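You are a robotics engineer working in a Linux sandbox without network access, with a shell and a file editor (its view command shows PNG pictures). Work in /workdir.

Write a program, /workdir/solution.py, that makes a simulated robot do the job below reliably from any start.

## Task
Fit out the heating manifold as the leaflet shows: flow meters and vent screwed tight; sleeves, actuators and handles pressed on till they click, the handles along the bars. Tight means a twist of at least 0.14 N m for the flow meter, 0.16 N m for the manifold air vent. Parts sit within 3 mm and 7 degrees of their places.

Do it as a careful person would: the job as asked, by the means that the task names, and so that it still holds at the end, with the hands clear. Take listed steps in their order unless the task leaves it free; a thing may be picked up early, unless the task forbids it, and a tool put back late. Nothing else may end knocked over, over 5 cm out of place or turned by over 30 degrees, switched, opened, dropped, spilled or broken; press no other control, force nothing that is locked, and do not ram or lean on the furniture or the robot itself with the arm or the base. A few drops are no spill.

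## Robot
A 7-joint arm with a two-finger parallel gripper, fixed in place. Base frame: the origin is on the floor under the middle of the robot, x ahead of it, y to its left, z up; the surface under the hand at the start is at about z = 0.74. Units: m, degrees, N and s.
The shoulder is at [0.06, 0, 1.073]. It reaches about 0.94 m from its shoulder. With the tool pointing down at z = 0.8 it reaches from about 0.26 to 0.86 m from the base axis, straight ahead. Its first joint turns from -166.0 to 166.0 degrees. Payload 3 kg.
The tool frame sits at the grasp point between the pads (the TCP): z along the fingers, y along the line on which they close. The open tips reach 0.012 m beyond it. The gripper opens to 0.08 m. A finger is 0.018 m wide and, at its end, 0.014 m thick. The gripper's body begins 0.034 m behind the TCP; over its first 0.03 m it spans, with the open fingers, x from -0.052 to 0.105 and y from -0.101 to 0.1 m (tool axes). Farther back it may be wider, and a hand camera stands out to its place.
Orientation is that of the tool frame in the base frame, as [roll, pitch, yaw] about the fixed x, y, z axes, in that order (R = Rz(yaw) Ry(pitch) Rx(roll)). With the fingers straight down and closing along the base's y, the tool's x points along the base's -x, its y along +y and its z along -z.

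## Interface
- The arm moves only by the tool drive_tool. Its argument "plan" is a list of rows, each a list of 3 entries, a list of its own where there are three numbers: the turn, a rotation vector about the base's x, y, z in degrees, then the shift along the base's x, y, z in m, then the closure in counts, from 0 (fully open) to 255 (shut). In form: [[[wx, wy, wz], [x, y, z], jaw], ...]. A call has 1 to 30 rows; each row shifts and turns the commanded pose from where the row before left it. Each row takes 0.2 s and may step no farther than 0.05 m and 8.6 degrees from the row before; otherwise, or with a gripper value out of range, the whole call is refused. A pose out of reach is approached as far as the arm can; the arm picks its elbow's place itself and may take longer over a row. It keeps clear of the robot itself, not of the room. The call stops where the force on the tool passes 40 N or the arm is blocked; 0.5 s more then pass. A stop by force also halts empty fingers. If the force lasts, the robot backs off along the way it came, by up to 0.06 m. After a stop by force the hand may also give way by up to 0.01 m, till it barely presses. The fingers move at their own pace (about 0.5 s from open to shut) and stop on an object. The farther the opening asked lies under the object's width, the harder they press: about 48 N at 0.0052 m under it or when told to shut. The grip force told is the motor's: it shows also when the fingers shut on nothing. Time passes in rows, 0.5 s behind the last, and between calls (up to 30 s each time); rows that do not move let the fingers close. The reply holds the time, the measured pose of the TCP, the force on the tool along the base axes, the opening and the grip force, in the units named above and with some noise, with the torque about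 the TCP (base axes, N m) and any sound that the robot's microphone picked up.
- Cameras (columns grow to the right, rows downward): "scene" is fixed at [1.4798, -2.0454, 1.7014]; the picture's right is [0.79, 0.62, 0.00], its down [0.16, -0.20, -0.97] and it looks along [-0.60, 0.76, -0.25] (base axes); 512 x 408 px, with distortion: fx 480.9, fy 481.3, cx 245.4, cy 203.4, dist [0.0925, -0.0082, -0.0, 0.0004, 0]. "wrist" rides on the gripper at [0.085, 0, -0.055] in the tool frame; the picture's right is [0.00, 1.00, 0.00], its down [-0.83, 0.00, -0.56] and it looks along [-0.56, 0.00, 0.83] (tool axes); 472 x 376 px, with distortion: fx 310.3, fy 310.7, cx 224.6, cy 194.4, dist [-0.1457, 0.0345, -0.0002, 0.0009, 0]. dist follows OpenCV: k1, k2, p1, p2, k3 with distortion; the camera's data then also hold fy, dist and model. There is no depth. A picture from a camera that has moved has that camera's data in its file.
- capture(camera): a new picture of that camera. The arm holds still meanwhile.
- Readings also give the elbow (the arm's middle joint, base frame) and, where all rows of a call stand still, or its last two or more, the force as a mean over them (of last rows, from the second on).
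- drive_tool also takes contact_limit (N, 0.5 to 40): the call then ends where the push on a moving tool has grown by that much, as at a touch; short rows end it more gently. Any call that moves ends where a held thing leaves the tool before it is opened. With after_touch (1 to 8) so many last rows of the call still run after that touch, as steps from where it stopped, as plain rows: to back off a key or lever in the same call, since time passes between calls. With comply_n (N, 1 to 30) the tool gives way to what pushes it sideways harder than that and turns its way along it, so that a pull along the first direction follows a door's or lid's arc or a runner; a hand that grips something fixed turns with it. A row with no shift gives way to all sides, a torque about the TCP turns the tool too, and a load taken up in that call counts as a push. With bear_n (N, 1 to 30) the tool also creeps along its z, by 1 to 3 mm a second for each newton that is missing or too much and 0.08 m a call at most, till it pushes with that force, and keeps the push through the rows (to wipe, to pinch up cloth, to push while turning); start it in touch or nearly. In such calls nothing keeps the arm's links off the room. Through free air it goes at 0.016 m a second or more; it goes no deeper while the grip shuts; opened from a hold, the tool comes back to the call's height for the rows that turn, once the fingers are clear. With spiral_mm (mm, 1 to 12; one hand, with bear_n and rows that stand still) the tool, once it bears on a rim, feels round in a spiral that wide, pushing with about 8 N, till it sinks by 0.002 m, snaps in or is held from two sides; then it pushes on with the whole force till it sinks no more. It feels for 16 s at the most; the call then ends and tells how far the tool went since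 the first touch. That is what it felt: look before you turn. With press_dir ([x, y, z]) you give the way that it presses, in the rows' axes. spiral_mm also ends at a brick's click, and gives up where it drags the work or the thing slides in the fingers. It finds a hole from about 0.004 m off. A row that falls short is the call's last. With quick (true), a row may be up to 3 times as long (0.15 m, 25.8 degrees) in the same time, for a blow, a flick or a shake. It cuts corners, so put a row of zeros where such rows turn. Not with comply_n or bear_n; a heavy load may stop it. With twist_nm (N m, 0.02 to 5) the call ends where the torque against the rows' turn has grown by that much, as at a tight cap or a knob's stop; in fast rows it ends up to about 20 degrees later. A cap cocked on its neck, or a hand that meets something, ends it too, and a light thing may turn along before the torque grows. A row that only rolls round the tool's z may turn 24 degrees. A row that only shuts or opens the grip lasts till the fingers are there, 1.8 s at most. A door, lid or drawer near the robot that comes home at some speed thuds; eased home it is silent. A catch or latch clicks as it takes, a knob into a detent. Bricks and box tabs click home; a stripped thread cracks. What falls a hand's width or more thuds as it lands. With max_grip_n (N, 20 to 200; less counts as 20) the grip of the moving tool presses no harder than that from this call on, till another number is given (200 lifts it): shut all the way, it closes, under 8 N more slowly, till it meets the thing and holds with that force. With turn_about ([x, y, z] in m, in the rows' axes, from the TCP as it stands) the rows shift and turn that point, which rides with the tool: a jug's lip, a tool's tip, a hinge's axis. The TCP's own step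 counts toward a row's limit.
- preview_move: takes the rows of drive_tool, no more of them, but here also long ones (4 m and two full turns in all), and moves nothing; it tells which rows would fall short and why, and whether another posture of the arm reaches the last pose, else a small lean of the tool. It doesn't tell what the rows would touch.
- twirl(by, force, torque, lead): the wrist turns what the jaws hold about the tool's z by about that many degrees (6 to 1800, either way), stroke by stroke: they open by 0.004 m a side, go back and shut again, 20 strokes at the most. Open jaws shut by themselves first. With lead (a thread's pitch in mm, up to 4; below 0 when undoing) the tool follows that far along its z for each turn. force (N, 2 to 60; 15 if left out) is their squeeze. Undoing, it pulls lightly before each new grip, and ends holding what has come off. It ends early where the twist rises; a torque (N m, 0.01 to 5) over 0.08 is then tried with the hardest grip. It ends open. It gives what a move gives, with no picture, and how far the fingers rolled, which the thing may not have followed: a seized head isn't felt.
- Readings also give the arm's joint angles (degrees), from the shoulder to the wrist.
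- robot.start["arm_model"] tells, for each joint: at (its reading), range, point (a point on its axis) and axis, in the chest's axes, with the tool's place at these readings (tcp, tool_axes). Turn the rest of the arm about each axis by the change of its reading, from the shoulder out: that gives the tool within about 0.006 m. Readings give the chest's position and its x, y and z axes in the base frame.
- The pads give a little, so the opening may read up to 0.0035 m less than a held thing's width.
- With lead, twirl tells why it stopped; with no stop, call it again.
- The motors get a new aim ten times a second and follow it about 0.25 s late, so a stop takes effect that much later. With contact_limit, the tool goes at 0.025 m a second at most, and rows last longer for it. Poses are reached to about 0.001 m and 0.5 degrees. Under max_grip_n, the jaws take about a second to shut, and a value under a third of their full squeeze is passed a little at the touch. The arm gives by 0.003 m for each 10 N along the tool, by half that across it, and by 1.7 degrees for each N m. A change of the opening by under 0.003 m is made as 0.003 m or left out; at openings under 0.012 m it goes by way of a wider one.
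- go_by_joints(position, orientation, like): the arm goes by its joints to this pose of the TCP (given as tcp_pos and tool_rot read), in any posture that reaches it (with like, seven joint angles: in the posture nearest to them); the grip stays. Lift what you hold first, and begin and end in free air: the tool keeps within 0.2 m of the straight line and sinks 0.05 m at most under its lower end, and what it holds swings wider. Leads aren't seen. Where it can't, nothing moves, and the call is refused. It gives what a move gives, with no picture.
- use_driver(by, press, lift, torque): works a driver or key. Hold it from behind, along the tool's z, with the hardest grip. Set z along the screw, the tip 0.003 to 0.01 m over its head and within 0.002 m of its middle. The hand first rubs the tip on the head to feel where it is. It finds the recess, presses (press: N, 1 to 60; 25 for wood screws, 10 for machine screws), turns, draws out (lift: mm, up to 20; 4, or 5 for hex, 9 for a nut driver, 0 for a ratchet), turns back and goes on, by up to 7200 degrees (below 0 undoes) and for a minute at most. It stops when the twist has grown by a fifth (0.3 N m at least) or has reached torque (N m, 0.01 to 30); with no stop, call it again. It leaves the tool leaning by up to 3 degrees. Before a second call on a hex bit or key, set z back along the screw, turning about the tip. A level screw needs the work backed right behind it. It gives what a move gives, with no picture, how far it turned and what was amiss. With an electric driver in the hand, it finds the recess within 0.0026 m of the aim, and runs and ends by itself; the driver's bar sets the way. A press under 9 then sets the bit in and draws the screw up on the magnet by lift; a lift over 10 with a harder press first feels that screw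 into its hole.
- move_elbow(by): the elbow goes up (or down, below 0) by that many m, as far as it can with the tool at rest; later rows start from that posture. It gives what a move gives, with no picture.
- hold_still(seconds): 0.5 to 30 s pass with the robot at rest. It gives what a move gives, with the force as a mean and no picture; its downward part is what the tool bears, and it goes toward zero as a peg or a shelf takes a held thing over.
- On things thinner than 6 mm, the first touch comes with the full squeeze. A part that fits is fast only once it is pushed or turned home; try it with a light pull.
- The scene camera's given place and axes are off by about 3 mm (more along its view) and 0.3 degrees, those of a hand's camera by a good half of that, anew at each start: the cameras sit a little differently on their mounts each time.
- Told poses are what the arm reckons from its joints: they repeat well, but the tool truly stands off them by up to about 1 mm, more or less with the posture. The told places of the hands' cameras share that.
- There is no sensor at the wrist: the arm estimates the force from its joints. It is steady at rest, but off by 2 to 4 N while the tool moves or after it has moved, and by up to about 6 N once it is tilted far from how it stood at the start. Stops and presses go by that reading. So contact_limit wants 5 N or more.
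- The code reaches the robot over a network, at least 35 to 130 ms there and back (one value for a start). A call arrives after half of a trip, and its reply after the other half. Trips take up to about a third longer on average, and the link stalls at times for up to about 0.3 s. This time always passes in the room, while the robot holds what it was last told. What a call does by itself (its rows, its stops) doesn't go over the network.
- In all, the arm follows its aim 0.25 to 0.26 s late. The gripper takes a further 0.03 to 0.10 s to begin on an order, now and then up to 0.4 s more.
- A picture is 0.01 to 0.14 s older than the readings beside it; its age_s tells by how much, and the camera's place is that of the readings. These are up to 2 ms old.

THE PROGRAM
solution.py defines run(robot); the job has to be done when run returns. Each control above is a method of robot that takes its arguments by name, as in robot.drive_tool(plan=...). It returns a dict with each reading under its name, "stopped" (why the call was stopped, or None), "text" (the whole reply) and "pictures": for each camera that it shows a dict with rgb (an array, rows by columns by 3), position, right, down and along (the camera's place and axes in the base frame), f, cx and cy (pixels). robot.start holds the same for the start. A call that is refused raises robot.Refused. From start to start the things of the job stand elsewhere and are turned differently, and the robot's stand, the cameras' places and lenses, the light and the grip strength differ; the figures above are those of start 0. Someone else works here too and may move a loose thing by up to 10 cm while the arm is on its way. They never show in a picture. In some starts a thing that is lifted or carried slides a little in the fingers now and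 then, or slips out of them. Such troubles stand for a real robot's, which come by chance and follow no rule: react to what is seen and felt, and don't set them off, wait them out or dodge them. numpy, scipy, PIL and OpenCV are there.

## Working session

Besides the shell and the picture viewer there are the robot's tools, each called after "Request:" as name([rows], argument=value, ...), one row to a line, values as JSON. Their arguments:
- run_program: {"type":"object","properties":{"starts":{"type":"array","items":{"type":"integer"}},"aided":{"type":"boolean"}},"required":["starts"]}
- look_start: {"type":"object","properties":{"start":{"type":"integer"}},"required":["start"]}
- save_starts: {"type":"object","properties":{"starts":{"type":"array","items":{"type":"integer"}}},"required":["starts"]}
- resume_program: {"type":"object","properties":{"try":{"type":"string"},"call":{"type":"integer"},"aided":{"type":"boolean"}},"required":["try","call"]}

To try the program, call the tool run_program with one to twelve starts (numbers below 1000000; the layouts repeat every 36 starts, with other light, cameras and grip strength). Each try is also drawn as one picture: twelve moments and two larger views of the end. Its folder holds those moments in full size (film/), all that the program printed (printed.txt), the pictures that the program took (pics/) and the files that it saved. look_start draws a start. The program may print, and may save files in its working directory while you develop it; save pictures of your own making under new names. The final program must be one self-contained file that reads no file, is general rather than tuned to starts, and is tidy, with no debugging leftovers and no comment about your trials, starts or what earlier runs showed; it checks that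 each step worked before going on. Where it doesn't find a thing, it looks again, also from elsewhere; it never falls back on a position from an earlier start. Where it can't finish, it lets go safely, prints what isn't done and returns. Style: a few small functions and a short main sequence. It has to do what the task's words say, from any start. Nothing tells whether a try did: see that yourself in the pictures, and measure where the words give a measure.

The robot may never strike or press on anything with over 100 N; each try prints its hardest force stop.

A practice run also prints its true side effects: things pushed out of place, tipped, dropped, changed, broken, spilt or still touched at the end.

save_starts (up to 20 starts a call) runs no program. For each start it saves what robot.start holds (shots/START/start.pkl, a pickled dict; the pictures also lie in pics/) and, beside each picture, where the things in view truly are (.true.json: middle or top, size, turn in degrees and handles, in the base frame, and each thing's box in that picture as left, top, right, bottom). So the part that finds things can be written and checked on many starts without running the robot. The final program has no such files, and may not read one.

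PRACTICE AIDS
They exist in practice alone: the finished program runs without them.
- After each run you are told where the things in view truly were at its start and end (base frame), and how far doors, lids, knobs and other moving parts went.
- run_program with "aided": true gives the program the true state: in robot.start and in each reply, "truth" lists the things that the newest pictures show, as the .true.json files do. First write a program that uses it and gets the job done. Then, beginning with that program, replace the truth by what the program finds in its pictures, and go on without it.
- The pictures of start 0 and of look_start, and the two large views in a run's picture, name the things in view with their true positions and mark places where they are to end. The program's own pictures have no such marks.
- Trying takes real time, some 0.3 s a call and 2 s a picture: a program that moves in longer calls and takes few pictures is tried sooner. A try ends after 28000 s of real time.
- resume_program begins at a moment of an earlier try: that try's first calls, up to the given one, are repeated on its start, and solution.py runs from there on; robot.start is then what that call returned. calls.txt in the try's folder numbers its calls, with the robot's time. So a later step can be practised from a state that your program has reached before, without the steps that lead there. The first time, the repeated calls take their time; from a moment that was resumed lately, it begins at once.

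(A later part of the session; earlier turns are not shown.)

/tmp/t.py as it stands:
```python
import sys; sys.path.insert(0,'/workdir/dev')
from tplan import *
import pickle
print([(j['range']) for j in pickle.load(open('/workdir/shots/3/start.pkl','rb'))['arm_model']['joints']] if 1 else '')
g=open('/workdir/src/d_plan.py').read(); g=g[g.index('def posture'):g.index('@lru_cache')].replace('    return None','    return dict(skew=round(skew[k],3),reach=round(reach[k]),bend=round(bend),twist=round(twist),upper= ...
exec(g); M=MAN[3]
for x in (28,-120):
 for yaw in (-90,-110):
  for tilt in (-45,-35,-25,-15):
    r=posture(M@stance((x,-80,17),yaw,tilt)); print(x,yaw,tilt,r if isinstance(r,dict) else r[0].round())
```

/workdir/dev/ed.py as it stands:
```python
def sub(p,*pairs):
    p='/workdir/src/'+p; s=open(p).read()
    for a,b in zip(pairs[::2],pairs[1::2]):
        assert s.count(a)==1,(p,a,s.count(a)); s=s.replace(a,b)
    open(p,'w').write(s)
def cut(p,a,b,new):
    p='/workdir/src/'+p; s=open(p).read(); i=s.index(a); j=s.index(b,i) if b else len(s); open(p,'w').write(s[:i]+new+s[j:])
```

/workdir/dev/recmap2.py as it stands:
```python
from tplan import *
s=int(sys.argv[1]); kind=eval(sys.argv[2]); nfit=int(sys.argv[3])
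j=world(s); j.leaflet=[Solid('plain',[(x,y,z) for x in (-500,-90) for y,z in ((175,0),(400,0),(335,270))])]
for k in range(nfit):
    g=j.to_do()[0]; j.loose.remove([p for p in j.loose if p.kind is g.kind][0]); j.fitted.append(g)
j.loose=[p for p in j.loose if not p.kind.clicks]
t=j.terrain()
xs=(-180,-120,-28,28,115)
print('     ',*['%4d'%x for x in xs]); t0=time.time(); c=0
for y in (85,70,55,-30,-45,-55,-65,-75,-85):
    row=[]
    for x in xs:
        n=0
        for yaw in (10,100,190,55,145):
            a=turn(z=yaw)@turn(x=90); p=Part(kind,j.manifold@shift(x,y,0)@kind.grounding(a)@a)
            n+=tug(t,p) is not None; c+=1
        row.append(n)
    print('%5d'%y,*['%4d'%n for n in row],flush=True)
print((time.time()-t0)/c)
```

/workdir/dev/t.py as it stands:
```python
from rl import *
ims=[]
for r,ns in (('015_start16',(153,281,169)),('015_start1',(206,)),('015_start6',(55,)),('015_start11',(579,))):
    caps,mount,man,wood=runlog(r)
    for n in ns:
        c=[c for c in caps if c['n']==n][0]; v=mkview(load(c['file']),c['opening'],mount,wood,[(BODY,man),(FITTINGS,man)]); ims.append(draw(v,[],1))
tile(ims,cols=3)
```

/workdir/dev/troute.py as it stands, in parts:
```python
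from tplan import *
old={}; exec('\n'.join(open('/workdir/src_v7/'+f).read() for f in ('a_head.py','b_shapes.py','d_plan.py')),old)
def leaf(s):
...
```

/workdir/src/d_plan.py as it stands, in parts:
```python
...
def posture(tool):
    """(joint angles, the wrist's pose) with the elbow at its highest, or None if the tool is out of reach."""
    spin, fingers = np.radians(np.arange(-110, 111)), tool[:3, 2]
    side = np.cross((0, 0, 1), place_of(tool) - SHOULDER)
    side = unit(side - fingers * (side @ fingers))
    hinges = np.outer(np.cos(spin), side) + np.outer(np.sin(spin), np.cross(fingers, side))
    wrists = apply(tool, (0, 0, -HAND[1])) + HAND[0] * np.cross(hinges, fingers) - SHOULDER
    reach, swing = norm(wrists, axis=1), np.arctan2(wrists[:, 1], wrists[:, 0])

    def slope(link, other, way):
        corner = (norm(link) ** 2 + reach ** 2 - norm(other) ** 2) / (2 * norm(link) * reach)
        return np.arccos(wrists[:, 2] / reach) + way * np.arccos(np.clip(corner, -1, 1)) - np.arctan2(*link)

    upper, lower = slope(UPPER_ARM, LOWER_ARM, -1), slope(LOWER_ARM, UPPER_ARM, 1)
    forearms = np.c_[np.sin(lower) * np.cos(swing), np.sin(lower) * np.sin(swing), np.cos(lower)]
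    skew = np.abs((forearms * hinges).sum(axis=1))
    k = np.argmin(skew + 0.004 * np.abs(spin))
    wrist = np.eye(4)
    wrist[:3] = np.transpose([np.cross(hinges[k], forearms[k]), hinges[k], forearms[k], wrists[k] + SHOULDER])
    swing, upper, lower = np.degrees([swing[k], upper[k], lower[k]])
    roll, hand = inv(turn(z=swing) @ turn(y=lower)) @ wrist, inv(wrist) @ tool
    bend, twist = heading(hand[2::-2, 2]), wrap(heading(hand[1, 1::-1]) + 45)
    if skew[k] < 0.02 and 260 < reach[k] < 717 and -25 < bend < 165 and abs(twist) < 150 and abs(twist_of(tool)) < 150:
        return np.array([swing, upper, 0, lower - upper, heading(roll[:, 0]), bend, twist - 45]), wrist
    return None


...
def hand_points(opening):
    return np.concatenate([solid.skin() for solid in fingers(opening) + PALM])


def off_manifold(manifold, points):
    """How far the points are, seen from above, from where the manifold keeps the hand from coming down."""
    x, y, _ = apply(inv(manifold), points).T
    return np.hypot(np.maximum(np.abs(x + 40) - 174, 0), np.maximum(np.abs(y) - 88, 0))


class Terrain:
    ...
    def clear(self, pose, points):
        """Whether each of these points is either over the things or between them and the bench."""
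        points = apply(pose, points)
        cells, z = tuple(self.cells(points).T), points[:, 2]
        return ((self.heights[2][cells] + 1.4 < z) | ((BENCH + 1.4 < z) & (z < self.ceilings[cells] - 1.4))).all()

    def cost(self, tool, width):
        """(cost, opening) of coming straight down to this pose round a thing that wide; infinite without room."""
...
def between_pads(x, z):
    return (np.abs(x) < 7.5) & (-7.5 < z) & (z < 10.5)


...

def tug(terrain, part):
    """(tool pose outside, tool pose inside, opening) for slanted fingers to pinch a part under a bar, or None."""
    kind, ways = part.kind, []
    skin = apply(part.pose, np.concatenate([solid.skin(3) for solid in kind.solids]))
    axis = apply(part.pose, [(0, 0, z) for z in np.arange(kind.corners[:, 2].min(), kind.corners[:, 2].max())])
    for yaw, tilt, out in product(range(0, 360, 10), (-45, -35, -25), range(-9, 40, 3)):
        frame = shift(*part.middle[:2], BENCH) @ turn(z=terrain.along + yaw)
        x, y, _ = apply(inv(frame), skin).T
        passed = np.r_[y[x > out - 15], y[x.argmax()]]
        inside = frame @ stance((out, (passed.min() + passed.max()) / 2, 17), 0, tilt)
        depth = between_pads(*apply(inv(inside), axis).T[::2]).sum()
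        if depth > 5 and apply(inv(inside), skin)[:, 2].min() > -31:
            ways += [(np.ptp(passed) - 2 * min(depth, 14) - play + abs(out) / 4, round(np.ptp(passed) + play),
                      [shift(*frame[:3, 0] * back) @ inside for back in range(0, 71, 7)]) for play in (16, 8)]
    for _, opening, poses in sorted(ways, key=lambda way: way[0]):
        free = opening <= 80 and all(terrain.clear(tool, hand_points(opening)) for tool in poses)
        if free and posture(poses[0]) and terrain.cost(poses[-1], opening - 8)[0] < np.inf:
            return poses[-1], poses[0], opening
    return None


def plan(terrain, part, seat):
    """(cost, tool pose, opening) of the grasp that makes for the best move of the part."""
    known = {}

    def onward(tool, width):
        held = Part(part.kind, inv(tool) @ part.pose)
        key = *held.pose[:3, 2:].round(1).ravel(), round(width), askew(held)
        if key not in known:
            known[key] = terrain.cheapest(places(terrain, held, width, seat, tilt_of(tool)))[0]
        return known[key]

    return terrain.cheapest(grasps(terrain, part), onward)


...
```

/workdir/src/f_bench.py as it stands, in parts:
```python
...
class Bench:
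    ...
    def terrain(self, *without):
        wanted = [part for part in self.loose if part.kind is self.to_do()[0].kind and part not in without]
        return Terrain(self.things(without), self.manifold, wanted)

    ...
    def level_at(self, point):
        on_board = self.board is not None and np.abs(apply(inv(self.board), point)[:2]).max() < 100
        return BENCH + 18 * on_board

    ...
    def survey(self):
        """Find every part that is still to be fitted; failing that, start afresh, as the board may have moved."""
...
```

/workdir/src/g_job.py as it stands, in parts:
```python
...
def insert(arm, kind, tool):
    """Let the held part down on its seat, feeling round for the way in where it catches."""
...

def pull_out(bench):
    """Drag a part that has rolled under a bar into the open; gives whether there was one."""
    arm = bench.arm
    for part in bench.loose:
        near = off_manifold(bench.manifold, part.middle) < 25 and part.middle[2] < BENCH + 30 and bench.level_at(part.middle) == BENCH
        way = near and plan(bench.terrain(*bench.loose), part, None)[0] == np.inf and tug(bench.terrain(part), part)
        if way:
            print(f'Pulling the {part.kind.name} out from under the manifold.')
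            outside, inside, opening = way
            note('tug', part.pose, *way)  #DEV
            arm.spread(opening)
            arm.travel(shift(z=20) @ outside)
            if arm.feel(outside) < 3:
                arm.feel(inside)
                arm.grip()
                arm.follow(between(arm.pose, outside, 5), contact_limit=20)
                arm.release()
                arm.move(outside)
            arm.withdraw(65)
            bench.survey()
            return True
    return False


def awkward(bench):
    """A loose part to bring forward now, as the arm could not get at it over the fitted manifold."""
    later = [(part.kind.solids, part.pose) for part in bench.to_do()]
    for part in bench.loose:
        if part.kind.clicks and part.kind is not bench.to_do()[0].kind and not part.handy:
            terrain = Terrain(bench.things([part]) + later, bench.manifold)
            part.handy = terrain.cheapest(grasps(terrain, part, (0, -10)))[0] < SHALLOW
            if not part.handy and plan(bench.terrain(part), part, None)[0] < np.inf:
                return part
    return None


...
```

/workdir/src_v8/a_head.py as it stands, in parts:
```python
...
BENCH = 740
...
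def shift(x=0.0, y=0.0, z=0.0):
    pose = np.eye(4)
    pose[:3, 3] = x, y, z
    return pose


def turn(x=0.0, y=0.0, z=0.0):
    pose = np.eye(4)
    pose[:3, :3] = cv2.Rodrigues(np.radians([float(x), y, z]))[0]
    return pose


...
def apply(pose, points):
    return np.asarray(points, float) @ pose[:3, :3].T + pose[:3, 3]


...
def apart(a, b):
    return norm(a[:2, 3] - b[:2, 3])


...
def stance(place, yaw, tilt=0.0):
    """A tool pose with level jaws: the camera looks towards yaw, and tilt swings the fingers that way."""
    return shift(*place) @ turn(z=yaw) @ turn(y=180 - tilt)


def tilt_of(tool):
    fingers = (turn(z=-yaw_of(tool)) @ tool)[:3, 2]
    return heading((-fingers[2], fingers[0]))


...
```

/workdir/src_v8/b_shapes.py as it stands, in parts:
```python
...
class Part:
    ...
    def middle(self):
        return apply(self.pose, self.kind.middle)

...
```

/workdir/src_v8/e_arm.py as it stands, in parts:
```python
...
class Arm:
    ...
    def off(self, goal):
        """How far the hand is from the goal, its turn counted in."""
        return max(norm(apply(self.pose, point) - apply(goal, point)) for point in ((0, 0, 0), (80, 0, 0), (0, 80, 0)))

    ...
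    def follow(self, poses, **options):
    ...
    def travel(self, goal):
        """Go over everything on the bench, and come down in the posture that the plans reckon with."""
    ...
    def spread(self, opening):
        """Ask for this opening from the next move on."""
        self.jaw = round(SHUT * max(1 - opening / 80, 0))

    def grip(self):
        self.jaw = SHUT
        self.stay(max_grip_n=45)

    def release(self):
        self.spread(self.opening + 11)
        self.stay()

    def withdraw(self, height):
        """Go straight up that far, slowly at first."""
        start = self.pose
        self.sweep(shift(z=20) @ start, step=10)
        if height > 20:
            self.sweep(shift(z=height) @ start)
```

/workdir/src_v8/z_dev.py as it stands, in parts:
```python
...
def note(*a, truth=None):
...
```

```bash
cd /workdir/dev; sed -i "s/^print(\[(j.*/print(str(pickle.load(open('\/workdir\/shots\/3\/start.pkl','rb'))['arm_model'])[:1100])/" /tmp/t.py; python3 /tmp/t.py 2>&1 | tail -20
```

```text
{'at': [79.16, -4.13, 7.42, 116.32, 0.59, 67.55, 86.19], 'range': [[-164.0, 164.0], [-99.0, 99.0], [-164.0, 164.0], [6.0, 174.0], [-164.0, 164.0], [-33.0, 179.0], [-209.0, 119.0]], 'point': [[0.06, 0.0, 0.0], [0.06, 0.0, 0.0], [0.0557, -0.0223, 0.3152], [0.0606, 0.0598, 0.3211], [0.0844, 0.4458, 0.2522], [0.0844, 0.4458, 0.2522], [0.09, 0.534, 0.1455]], 'axis': [[0.0, 0.0, 1.0], [-0.9822, 0.188, 0.0], [-0.0135, -0.0707, 0.9974], [-0.9982, 0.06, -0.0093], [0.059, 0.9238, -0.3783], [-0.998, 0.0639, 0.0003], [0.0, 0.0039, -1.0]], 'slides': [False, False, False, False, False, False, False], 'tcp': [0.09, 0.5344, 0.0455], 'tool_axes': [[-1.0, -0.0025, 0.0], [-0.0025, 1.0, 0.0039], [0.0, 0.0039, -1.0]]}
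28 -90 -45 {'skew': np.float64(0.003), 'reach': 397, 'bend': -51, 'twist': -138, 'upper': 46, 'el': 140, 'roll': -18, 'spin': np.int64(-6)}
28 -90 -35 {'skew': np.float64(0.001), 'reach': 394, 'bend': -36, 'twist': -136, 'upper': 40, 'el': 141, 'roll': -19, 'spin': np.int64(-10)}
28 -90 -25 [  25.   35.    0.  140.  -25.  -20. -175.]
28 -90 -15 {'skew': np.float64(0.002), 'reach': 441, 'bend': 1, 'twist': 161, 'upper': 33, 'el': 132, 'roll': 60, 'spin': np.int64(52)}
28 -110 -45 {'skew': np.float64(0.003), 'reach': 393, 'bend': -52, 'twist': -133, 'upper': 46, 'el': 141, 'roll': 10, 'spin': np.int64(3)}
28 -110 -35 {'skew': np.float64(0.002), 'reach': 389, 'bend': -37, 'twist': -134, 'upper': 40, 'el': 142, 'roll': 10, 'spin': np.int64(5)}
28 -110 -25 [  36.   35.    0.  141.   13.  -21. -183.]
28 -110 -15 [  24.   33.    0.  132.  -56.   -0. -125.]
-120 -90 -45 {'skew': np.float64(0.005), 'reach': 382, 'bend': -54, 'twist': -134, 'upper': 46, 'el': 143, 'roll': 4, 'spin': np.int64(1)}
-120 -90 -35 {'skew': np.float64(0.003), 'reach': 377, 'bend': -39, 'twist': -134, 'upper': 39, 'el': 144, 'roll': 5, 'spin': np.int64(2)}
-120 -90 -25 [  50.   34.    0.  143.    6.  -23. -181.]
-120 -90 -15 [  52.   31.    0.  140.   19.   -6. -192.]
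-120 -110 -45 {'skew': np.float64(0.004), 'reach': 401, 'bend': -50, 'twist': -130, 'upper': 46, 'el': 140, 'roll': 33, 'spin': np.int64(12)}
-120 -110 -35 {'skew': np.float64(0.001), 'reach': 397, 'bend': -36, 'twist': -134, 'upper': 40, 'el': 140, 'roll': 36, 'spin': np.int64(19)}
-120 -110 -25 [  61.   36.    0.  138.   46.  -20. -191.]
-120 -110 -15 [ 41.  31.   0. 132. -67.   4. -97.]
```

```bash
cd /workdir/dev; cat > /tmp/e8.py <<'EOF'
import sys; sys.path.insert(0,'/workdir/dev')
from ed import *
sub('d_plan.py','-25 < bend','-28 < bend')
cut('d_plan.py','def tug(','def plan(','''def tug(terrain, part):
    """(tool poses from the inside out, opening) for slanted fingers to pinch a part under a bar, or None."""
    kind, ways = part.kind, []
    skin = apply(part.pose, np.concatenate([solid.skin(3) for solid in kind.solids]))
    axis = apply(part.pose, [(0, 0, z) for z in np.arange(kind.corners[:, 2].min(), kind.corners[:, 2].max())])
    for yaw, tilt, out in product(range(0, 360, 10), (-45, -35, -30, -25, -20, 30), range(-9, 40, 3)):
        frame = shift(*part.middle[:2], BENCH) @ turn(z=terrain.along + yaw)
        x, y, _ = apply(inv(frame), skin).T
        passed = np.r_[y[x > out - 15], y[x.argmax()]]
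        inside = frame @ stance((out, (passed.min() + passed.max()) / 2, 17), 180 * (tilt > 0), tilt)
        depth = between_pads(*apply(inv(inside), axis).T[::2]).sum()
        if depth > 4 and apply(inv(inside), skin)[:, 2].min() > -31:
            ways += [(np.ptp(passed) - 3 * min(depth, 14) - play + abs(out) / 4, round(np.ptp(passed) + play),
                      inside, frame[:2, 0]) for play in (16, 8)]
    for _, opening, inside, outward in sorted(ways, key=lambda way: way[0]):
        poses = [shift(*outward * back, min(back, 12)) @ inside for back in range(0, 67, 6)]
        free = opening <= 80 and all(terrain.clear(tool, hand_points(opening)) for tool in poses)
        if free and posture(inside) and terrain.cost(poses[-1], opening - 8)[0] < np.inf:
            return poses, opening
    return None


''')
cut('g_job.py','def pull_out(','def awkward(','''def pull_out(bench):
    """Drag a part that has rolled under a bar into the open; gives whether there was one."""
    arm = bench.arm
    for part in bench.loose:
        near = off_manifold(bench.manifold, part.middle) < 25 and part.middle[2] < bench.level_at(part.middle) + 30
        lodged = near and plan(bench.terrain(*bench.loose), part, None)[0] == np.inf
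        way = lodged and tug(bench.terrain(part), part)
        if way:
            print(f'Pulling the {part.kind.name} out from under the manifold.')
            poses, opening = way
            note('tug', part.pose, poses[0], tilt_of(poses[0]), opening)  #DEV
            arm.spread(opening)
            arm.travel(shift(z=15) @ poses[-1])
            arm.follow(poses[::-1], contact_limit=7)
            if arm.off(poses[0]) < 6:
                arm.grip()
                arm.follow(poses[1:] + [shift(z=-11) @ poses[-1]], contact_limit=20)
                arm.release()
            arm.follow(poses[np.argmin([apart(tool, arm.pose) for tool in poses]):])
            arm.withdraw(65)
            bench.survey()
            return True
    return False


''')
sub('g_job.py','part.middle[2] < bench.level_at(part.middle) + 30','part.middle[2] < BENCH + 30 > bench.level_at(part.middle) + 20')
sub('g_job.py','''        near = off_manifold(bench.manifold, part.middle) < 25 and part.middle[2] < BENCH + 30 > bench.level_at(part.middle) + 20
        lodged = near and plan(''','''        on_bench = bench.level_at(part.middle) == BENCH and part.middle[2] < BENCH + 30
        near = on_bench and off_manifold(bench.manifold, part.middle) < 25
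        lodged = near and plan(''')
EOF
python3 /tmp/e8.py; (python3 recmap2.py 3 INSERT 0 > /tmp/m1.txt 2>&1;  python3 recmap2.py 3 SLEEVE 7 > /tmp/m3.txt 2>&1) & python3 recmap2.py 3 METER 4 > /tmp/m2.txt 2>&1; wait; paste /tmp/m1.txt /tmp/m2.txt /tmp/m3.txt
```

```text
Still running in the background as job /tmp/bash_jobs.1000/952f477fdd91 (pid 1699).
```

```bash
cd /workdir; ls; ls /tmp/bash_jobs.1000/952f477fdd91; cat /tmp/bash_jobs.1000/952f477fdd91/rc; for i in 1 2 3; do echo m$i; cat /tmp/m$i.txt | head -50; done; ps aux | grep python | head; wc -l src/*.py
```

```text
dev
final_v1.py
pics
runs
shots
solution.py
src
src_v1
src_v2
src_v3
src_v4
src_v5
src_v6
src_v7
src_v8
start0
pid
stderr
stdout
waiter
m1
      -180 -120  -28   28  115
   85    0    0    0    0    3
   70    0    0    0    0    3
   55    0    0    0    0    3
  -30    0    0    0    0    3
  -45    0    0    0    0    5
  -55    3    0    4    4    5
  -65    5    0    4    5    5
  -75    5    1    5    5    5
  -85    5    0    5    5    5
2.3548395845625136
m2
      -180 -120  -28   28  115
   85    0    0    0    0    5
   70    0    0    0    0    3
   55    0    0    0    0    5
  -30    0    0    0    0    5
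  -45    3    0    2    1    5
  -55    4    0    3    1    5
  -65    5    1    2    1    5
m3
agent     1841  0.0  0.0   4320  2692 ?        S    07:50   0:00 grep python
  106 src/a_head.py
  211 src/b_shapes.py
  240 src/c_vision.py
  264 src/d_plan.py
  104 src/e_arm.py
  203 src/f_bench.py
  317 src/g_job.py
   56 src/z_dev.py
 1501 totalcat: /tmp/bash_jobs.1000/952f477fdd91/rc: No such file or directory
```

```bash
cd /workdir; cat src/a_head.py src/b_shapes.py
```

```text
"""Fit out the heating manifold as its leaflet shows, guided by the wrist camera.

Lengths are in mm and angles in degrees; a pose is a 4 x 4 matrix in the base frame.
"""
from dataclasses import dataclass
from functools import lru_cache
from itertools import product

import cv2
import numpy as np
from numpy.linalg import inv, norm
from scipy.ndimage import grey_closing, maximum_filter1d
from scipy.optimize import least_squares
from scipy.spatial import ConvexHull
from scipy.spatial.transform import Rotation

BENCH = 740
SHOULDER = np.array([60, 0, 1073])


class Mishap(Exception):
    """A step did not work out."""


# ---------------------------------------------------------------- poses

def shift(x=0.0, y=0.0, z=0.0):
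    pose = np.eye(4)
    pose[:3, 3] = x, y, z
    return pose


def turn(x=0.0, y=0.0, z=0.0):
    pose = np.eye(4)
    pose[:3, :3] = cv2.Rodrigues(np.radians([float(x), y, z]))[0]
    return pose


def nudge(six):
    return shift(*six[:3]) @ turn(*six[3:])


def apply(pose, points):
    return np.asarray(points, float) @ pose[:3, :3].T + pose[:3, 3]


def place_of(pose):
    return pose[:3, 3].copy()


def heading(vector):
    return np.degrees(np.arctan2(vector[1], vector[0]))


def yaw_of(pose):
    return heading((pose[1, 1], -pose[0, 1]))


def lean_of(pose):
    return np.degrees(np.arccos(np.clip(pose[2, 2], -1, 1)))


def apart(a, b):
    return norm(a[:2, 3] - b[:2, 3])


def wrap(angle, period=360):
    return (angle + period / 2) % period - period / 2


def unit(vectors):
    return vectors / (norm(vectors, axis=-1, keepdims=True) + 1e-9)


def stance(place, yaw, tilt=0.0):
    """A tool pose with level jaws: the camera looks towards yaw, and tilt swings the fingers that way."""
    return shift(*place) @ turn(z=yaw) @ turn(y=180 - tilt)


def tilt_of(tool):
    fingers = (turn(z=-yaw_of(tool)) @ tool)[:3, 2]
    return heading((-fingers[2], fingers[0]))


def bearing(tool):
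    return heading(place_of(tool) - SHOULDER)


def twist_of(tool):
    """How far the wrist is turned from the middle of its range."""
    return wrap(yaw_of(tool) - bearing(tool) - 45)


def between(start, goal, step=45, via=()):
    """Poses along straight lines by way of the given points, with the wrist turning the way that its range allows."""
    swing = twist_of(goal) - twist_of(start) + wrap(bearing(goal) - bearing(start))
    dip, points = tilt_of(goal) - tilt_of(start), np.array([place_of(start), *via, place_of(goal)])
    lengths = np.r_[0, norm(np.diff(points, axis=0), axis=1).cumsum()]
    count = int(max(lengths[-1] / step, np.hypot(swing, dip) / 7.5)) + 1
    return [stance([np.interp(share * lengths[-1], lengths, axis) for axis in points.T],
                   yaw_of(start) + swing * share, tilt_of(start) + dip * share)
            for share in np.arange(1, count) / count] + [goal]


def raised(tool, level):
    return shift(z=max(level - tool[2, 3], 0)) @ tool


# ---------------------------------------------------------------- shapes

class Solid:
    """A convex piece of a thing, with points along its edges."""

    def __init__(self, colour, corners):
        self.colour, self.corners = colour, np.asarray(corners, float)
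        hull = ConvexHull(self.corners)
        self.planes = np.unique(hull.equations.round(5), axis=0)
        edges = []
        for face, side in product(range(len(hull.simplices)), range(3)):
            other = hull.neighbors[face, side]
            normals = hull.equations[[face, other], :3]
            if other > face and normals[0] @ normals[1] < 0.9999:
                a, b = self.corners[np.delete(hull.simplices[face], side)]
                count = max(1, round(norm(b - a) / 2))
                edges += [[a + (b - a) * (k + 0.5) / count, unit(b - a), *normals] for k in range(count)]
        self.edges = np.array(edges)

    def outside(self, points):
        """How far each point lies beyond each face."""
        return points @ self.planes[:, :3].T + self.planes[:, 3]

    def hides(self, points, eye, margin):
        rate = (eye - points) @ self.planes[:, :3].T + 1e-9
        reach = (margin - self.outside(points)) / rate
        return np.where(rate < 0, reach, 0).max(axis=1) < np.where(rate > 0, reach, 1).min(axis=1)

    def skin(self, step=5):
        """Points spread over the surface."""
        spans = zip(self.corners.min(axis=0), self.corners.max(axis=0))
        grid = np.array(list(product(*[np.linspace(a, b, int((b - a) / step) + 2) for a, b in spans])))
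        depth = self.outside(grid).max(axis=1)
        return np.r_[grid[(depth < 0.01) & (depth > 1 - step)], self.edges[::2, 0], self.corners]


def lathe(colour, *rings, at=np.eye(4), sides=32):
    """The solid spanned by rings, each (radius, height)."""
    angle = np.arange(sides) * 2 * np.pi / sides
    return Solid(colour, apply(at, [[r * np.cos(a), r * np.sin(a), z] for r, z in rings for a in angle]))


def loft(colour, *levels):
    """The solid spanned by rectangles, each (x range, y range, z)."""
    return Solid(colour, [(x, y, z) for xs, ys, z in levels for x in xs for y in ys])


def box(colour, *ranges):
    return Solid(colour, list(product(*ranges)))


def corners_of(solids, pose):
    return apply(pose, np.concatenate([solid.corners for solid in solids]))


def outline(solids, eye):
    """Points and directions of the creases and contours that show from the eye."""
    solids = [solid for solid in solids if solid.colour != 'clear']
    edges = np.concatenate([solid.edges for solid in solids])
    facing = np.einsum('nij,nj->ni', edges[:, 2:], eye - edges[:, 0]) > 0
    crease = (edges[:, 2] * edges[:, 3]).sum(axis=1) < 0.88
    edges = edges[(facing[:, 0] != facing[:, 1]) | (crease & facing[:, 0])]
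    for solid in solids:
        edges = edges[~solid.hides(edges[:, 0], eye, -0.15)]
    return edges[:, 0], edges[:, 1]


@lru_cache
def fingers(opening):
    """The fingers in the tool's frame."""
    def span(side, inner, outer):
        return side * (opening / 2 + inner), side * (opening / 2 + outer)
    return [loft('plain', *[((-half, half), span(side, inner, outer), z) for half, inner, outer, z in levels])
            for side in (-1, 1)
            for levels in ([(9, 0, 14, 12), (9.5, 0, 15.5, -8)], [(9.5, 3, 16, -7), (11, 6, 29, -34)])]


PALM = [loft('plain', ((-17, 17), (-101, 101), -33), ((-26, 26), (-104, 104), -60), ((-33, 33), (-104, 104), -100)),
        loft('plain', ((-53, 0), (-25, 25), -44), ((-53, 0), (-25, 25), -100)),
        loft('plain', ((72, 98), (-15, 15), -47), ((66, 107), (-15, 15), -58), ((66, 107), (-15, 15), -90)),
        loft('plain', ((0, 70), (-15, 15), -66), ((0, 70), (-15, 15), -100)),
        lathe('plain', (50, -100), (55, -260), sides=12)]
DRUM = lathe('plain', (57, -58), (57, 130), at=turn(x=-90), sides=12)
FOREARM = Solid('plain', np.r_[DRUM.corners, lathe('plain', (57, -260), (57, -259), sides=12).corners]).skin(12)


@dataclass(eq=False)
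class Kind:
    """A sort of part; its origin is on its axis, at the face that it sits on."""
    name: str
    solids: list
    width: float    # between the pads
    waist: tuple    # the stretch of its axis that is so wide
    grip: float     # the best height to hold it at
    leans: tuple    # the angles from upright at which it can rest on the bench
    level: float    # height of its seat over the bench
    entry: float    # how far above its seat it meets the fitting
    period: int = 0         # a turn that leaves it looking the same, 0 if it is round
    torque: float = 0.0     # the least N m that count as screwed tight
    clicks: bool = False

    def __post_init__(self):
        self.corners = corners_of(self.solids, np.eye(4))
        self.head = [solid for solid in self.solids if solid.corners[:, 2].max() > 0.5]
        self.middle = np.array([0, 0, (self.corners[:, 2].min() + self.corners[:, 2].max()) / 2])

    def grounding(self, pose):
        """The shift that brings a part so posed to rest on the origin."""
        return shift(*-apply(pose, self.middle)[:2], -apply(pose, self.corners)[:, 2].min())


@dataclass(eq=False)
class Part:
    kind: Kind
    pose: np.ndarray
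    handy: bool = False     # known to stay within easy reach

    @property
    def middle(self):
        return apply(self.pose, self.kind.middle)

    def distance(self, point):
        """How far the point lies outside the part, seen from above."""
        plan = cv2.convexHull(np.float32(apply(self.pose, self.kind.corners)[:, :2]))
        return -cv2.pointPolygonTest(plan, (float(point[0]), float(point[1])), True)

    def settled(self):
        """The part as it comes to rest on the bench when it is let go."""
        lean = min(self.kind.leans, key=lambda lean: abs(lean - lean_of(self.pose)))
        attitude = turn(z=heading(self.pose[:, 2]) + 90 if lean % 180 else heading(self.pose[:, 0])) @ turn(x=lean)
        return Part(self.kind, shift(*self.middle[:2], BENCH) @ self.kind.grounding(attitude) @ attitude)


def peg(length, *seals):
    return [lathe('brass', (7, -length), (7.9, 1 - length), (7.9, 0))] + [
        lathe('brass', (8.1, z - 0.8), (8.1, z + 0.8)) for z in seals]


def thermometer(colour):
    solids = [lathe('plain', (3.6, -15.6), (3.6, 0)), lathe(colour, (19.5, 0), (19.5, 11), (18.3, 13.3)),
              lathe('white', (14.2, 13.2), (14.2, 13.4))]
    return Kind(f'{colour} thermometer', solids, 38.5, (0, 12), 15, (0, 43, 90, 180), 92, 15)


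def handle(colour):
    wing = [(6, 0), (19.3, 0), (27.9, 8.2), (27.9, 21.5), (18, 21.5), (6, 12.2)]
    solids = [Solid(colour, [(side * x, y, z) for x, z in wing for y in (-4.5, 4.5)]) for side in (-1, 1)]
    solids.append(lathe(colour, (9.7, 0), (9.7, 13.3), (8.3, 16)))
    return Kind(f'{colour} handle', solids, 19.4, (7, 16), 15, (0, 90, 180), 84, 8, period=180, clicks=True)


INSERT = Kind('valve insert', peg(15.2, -4.2, -10.2) + [
    lathe('brass', (11.7, 0), (11.7, 11.5), at=turn(z=30), sides=6), lathe('brass', (4.5, 11.5), (4.5, 16.7)),
    lathe('plain', (1.8, 16.7), (1.8, 21), sides=16)], 20, (0, 12), 15, (0, 90), 92, 15, period=60)
METER = Kind('flow meter', peg(12, -4) + [
    lathe('black', (12.2, 0), (12.2, 13.3)), lathe('clear', (7, 13.3), (7, 50)),
    lathe('red', (4.4, 40), (4.4, 42.5))], 14, (28, 50), 29, (0, 99), 92, 12, torque=0.14)
VENT = Kind('air vent', peg(12.2, -4.2) + [
    lathe('plain', (10.8, 0), (10.8, 6.8)), lathe('brass', (12.2, 6.8), (16, 10.7), (16, 34.5)),
    lathe('brass', (16.9, 34.5), (16.9, 42.2), (14, 43.7)), lathe('black', (4.7, 43.7), (4.7, 52.7))],
    33, (11, 42), 30, (0, 88), 92, 12, torque=0.16)
SLEEVE = Kind('sleeve', [
    lathe('plain', (14.2, -0.1), (14.2, 0.1)), lathe('red', (16.7, 0), (16.7, 29.7)),
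    lathe('black', (7.4, 29.6), (7.4, 29.8))], 33, (0, 30), 32, (0, 90, 180), 80, 35, clicks=True)
ACTUATOR = Kind('actuator', [
    lathe('white', (15, -0.1), (15, 0.1)), lathe('white', (18, 0), (18, 10.2)),
    lathe('white', (20.5, 10.2), (20.5, 48.3)), lathe('white', (20.5, 48.3), (16.5, 52.5)),
    lathe('blue', (9, 52.5), (9, 54))], 40.5, (10, 48), 35, (0, 90, 180), 80, 24, clicks=True)
DIALS = {colour: thermometer(colour) for colour in ('red', 'blue')}
HANDLES = {colour: handle(colour) for colour in ('red', 'blue')}

# The board's frame lies on its top, at its middle hole.
BOARD = [box('wood', (-100, 100), (-100, 100), (-18, 0))]
HOLE = [lathe('black', (8, -0.2), (8, 0))]
HOLES = [(kind, shift(x, y)) for (y, x), kind in zip(product((-68, 0, 68), repeat=2),
                                                     [INSERT] * 3 + [METER] * 3 + [*DIALS.values(), VENT])]

# The manifold's frame lies on the bench under its middle; x runs from the valves to the vent.
FLOW, RETURN = -52, 52
PORTS, FEET, POCKET, STEM, END = (55, 0, -55), (84, -84), -112, -175, 113


def bar(y, colour):
    """One bar's body, and the fittings on it whose edges can be measured."""
    along = shift(0, y, 60) @ turn(y=90)
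    body = [box('white', (-131, 134), (y - 16, y + 16), (44, 76)),
            lathe('brass', (17, -213), (17, -131), at=along, sides=12),
            lathe('brass', (19.5, -213), (19.5, -200), at=along, sides=12),
            lathe(colour, (17.2, -161), (17.2, -153), at=along, sides=12),
            lathe('brass', (10, 76), (10, 82), at=shift(END, y), sides=12)]
    body += [box('plain', (x - 15, x + 15), (0, 1.6 * y), (0, 4)) for x in FEET]
    body += [lathe('plain', (11, low), (11, 44), at=shift(x, y), sides=8)
             for xs, low in ((FEET, 4), (PORTS, 20)) for x in xs]
    fittings = [lathe('brass', (8.8, 74), (8.8, 83.8), at=shift(STEM, y)),
                lathe('white', (4, 83.8), (4, 92), at=shift(STEM, y), sides=20)]
    fittings += [lathe('brass', (16.3, 76), (16.3, 79.3), at=shift(x, y)) for x in PORTS]
    for x, outer, inner in [(POCKET, 8.8, 5.8)] + [(x, 12.8, 9.6) for x in PORTS + (END,) * (y == FLOW)]:
        fittings += [lathe('brass', (outer, 76), (outer, 92), at=shift(x, y)),
                     lathe('plain', (inner, 91.9), (inner, 92.1), at=shift(x, y))]
    return body, fittings


BODY, FITTINGS = (sum(pieces, []) for pieces in zip(bar(FLOW, 'red'), bar(RETURN, 'blue')))

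# The leaflet's steps in their order: what goes where on the manifold.
LEAFLET = ([(INSERT, x, RETURN) for x in PORTS] + [(METER, x, FLOW) for x in PORTS] + [(VENT, END, FLOW)]
           + [(SLEEVE, x, FLOW) for x in PORTS] + [(ACTUATOR, x, RETURN) for x in PORTS]
           + [(DIALS['blue'], POCKET, RETURN), (DIALS['red'], POCKET, FLOW)]
           + [(HANDLES['blue'], STEM, RETURN), (HANDLES['red'], STEM, FLOW)])
```

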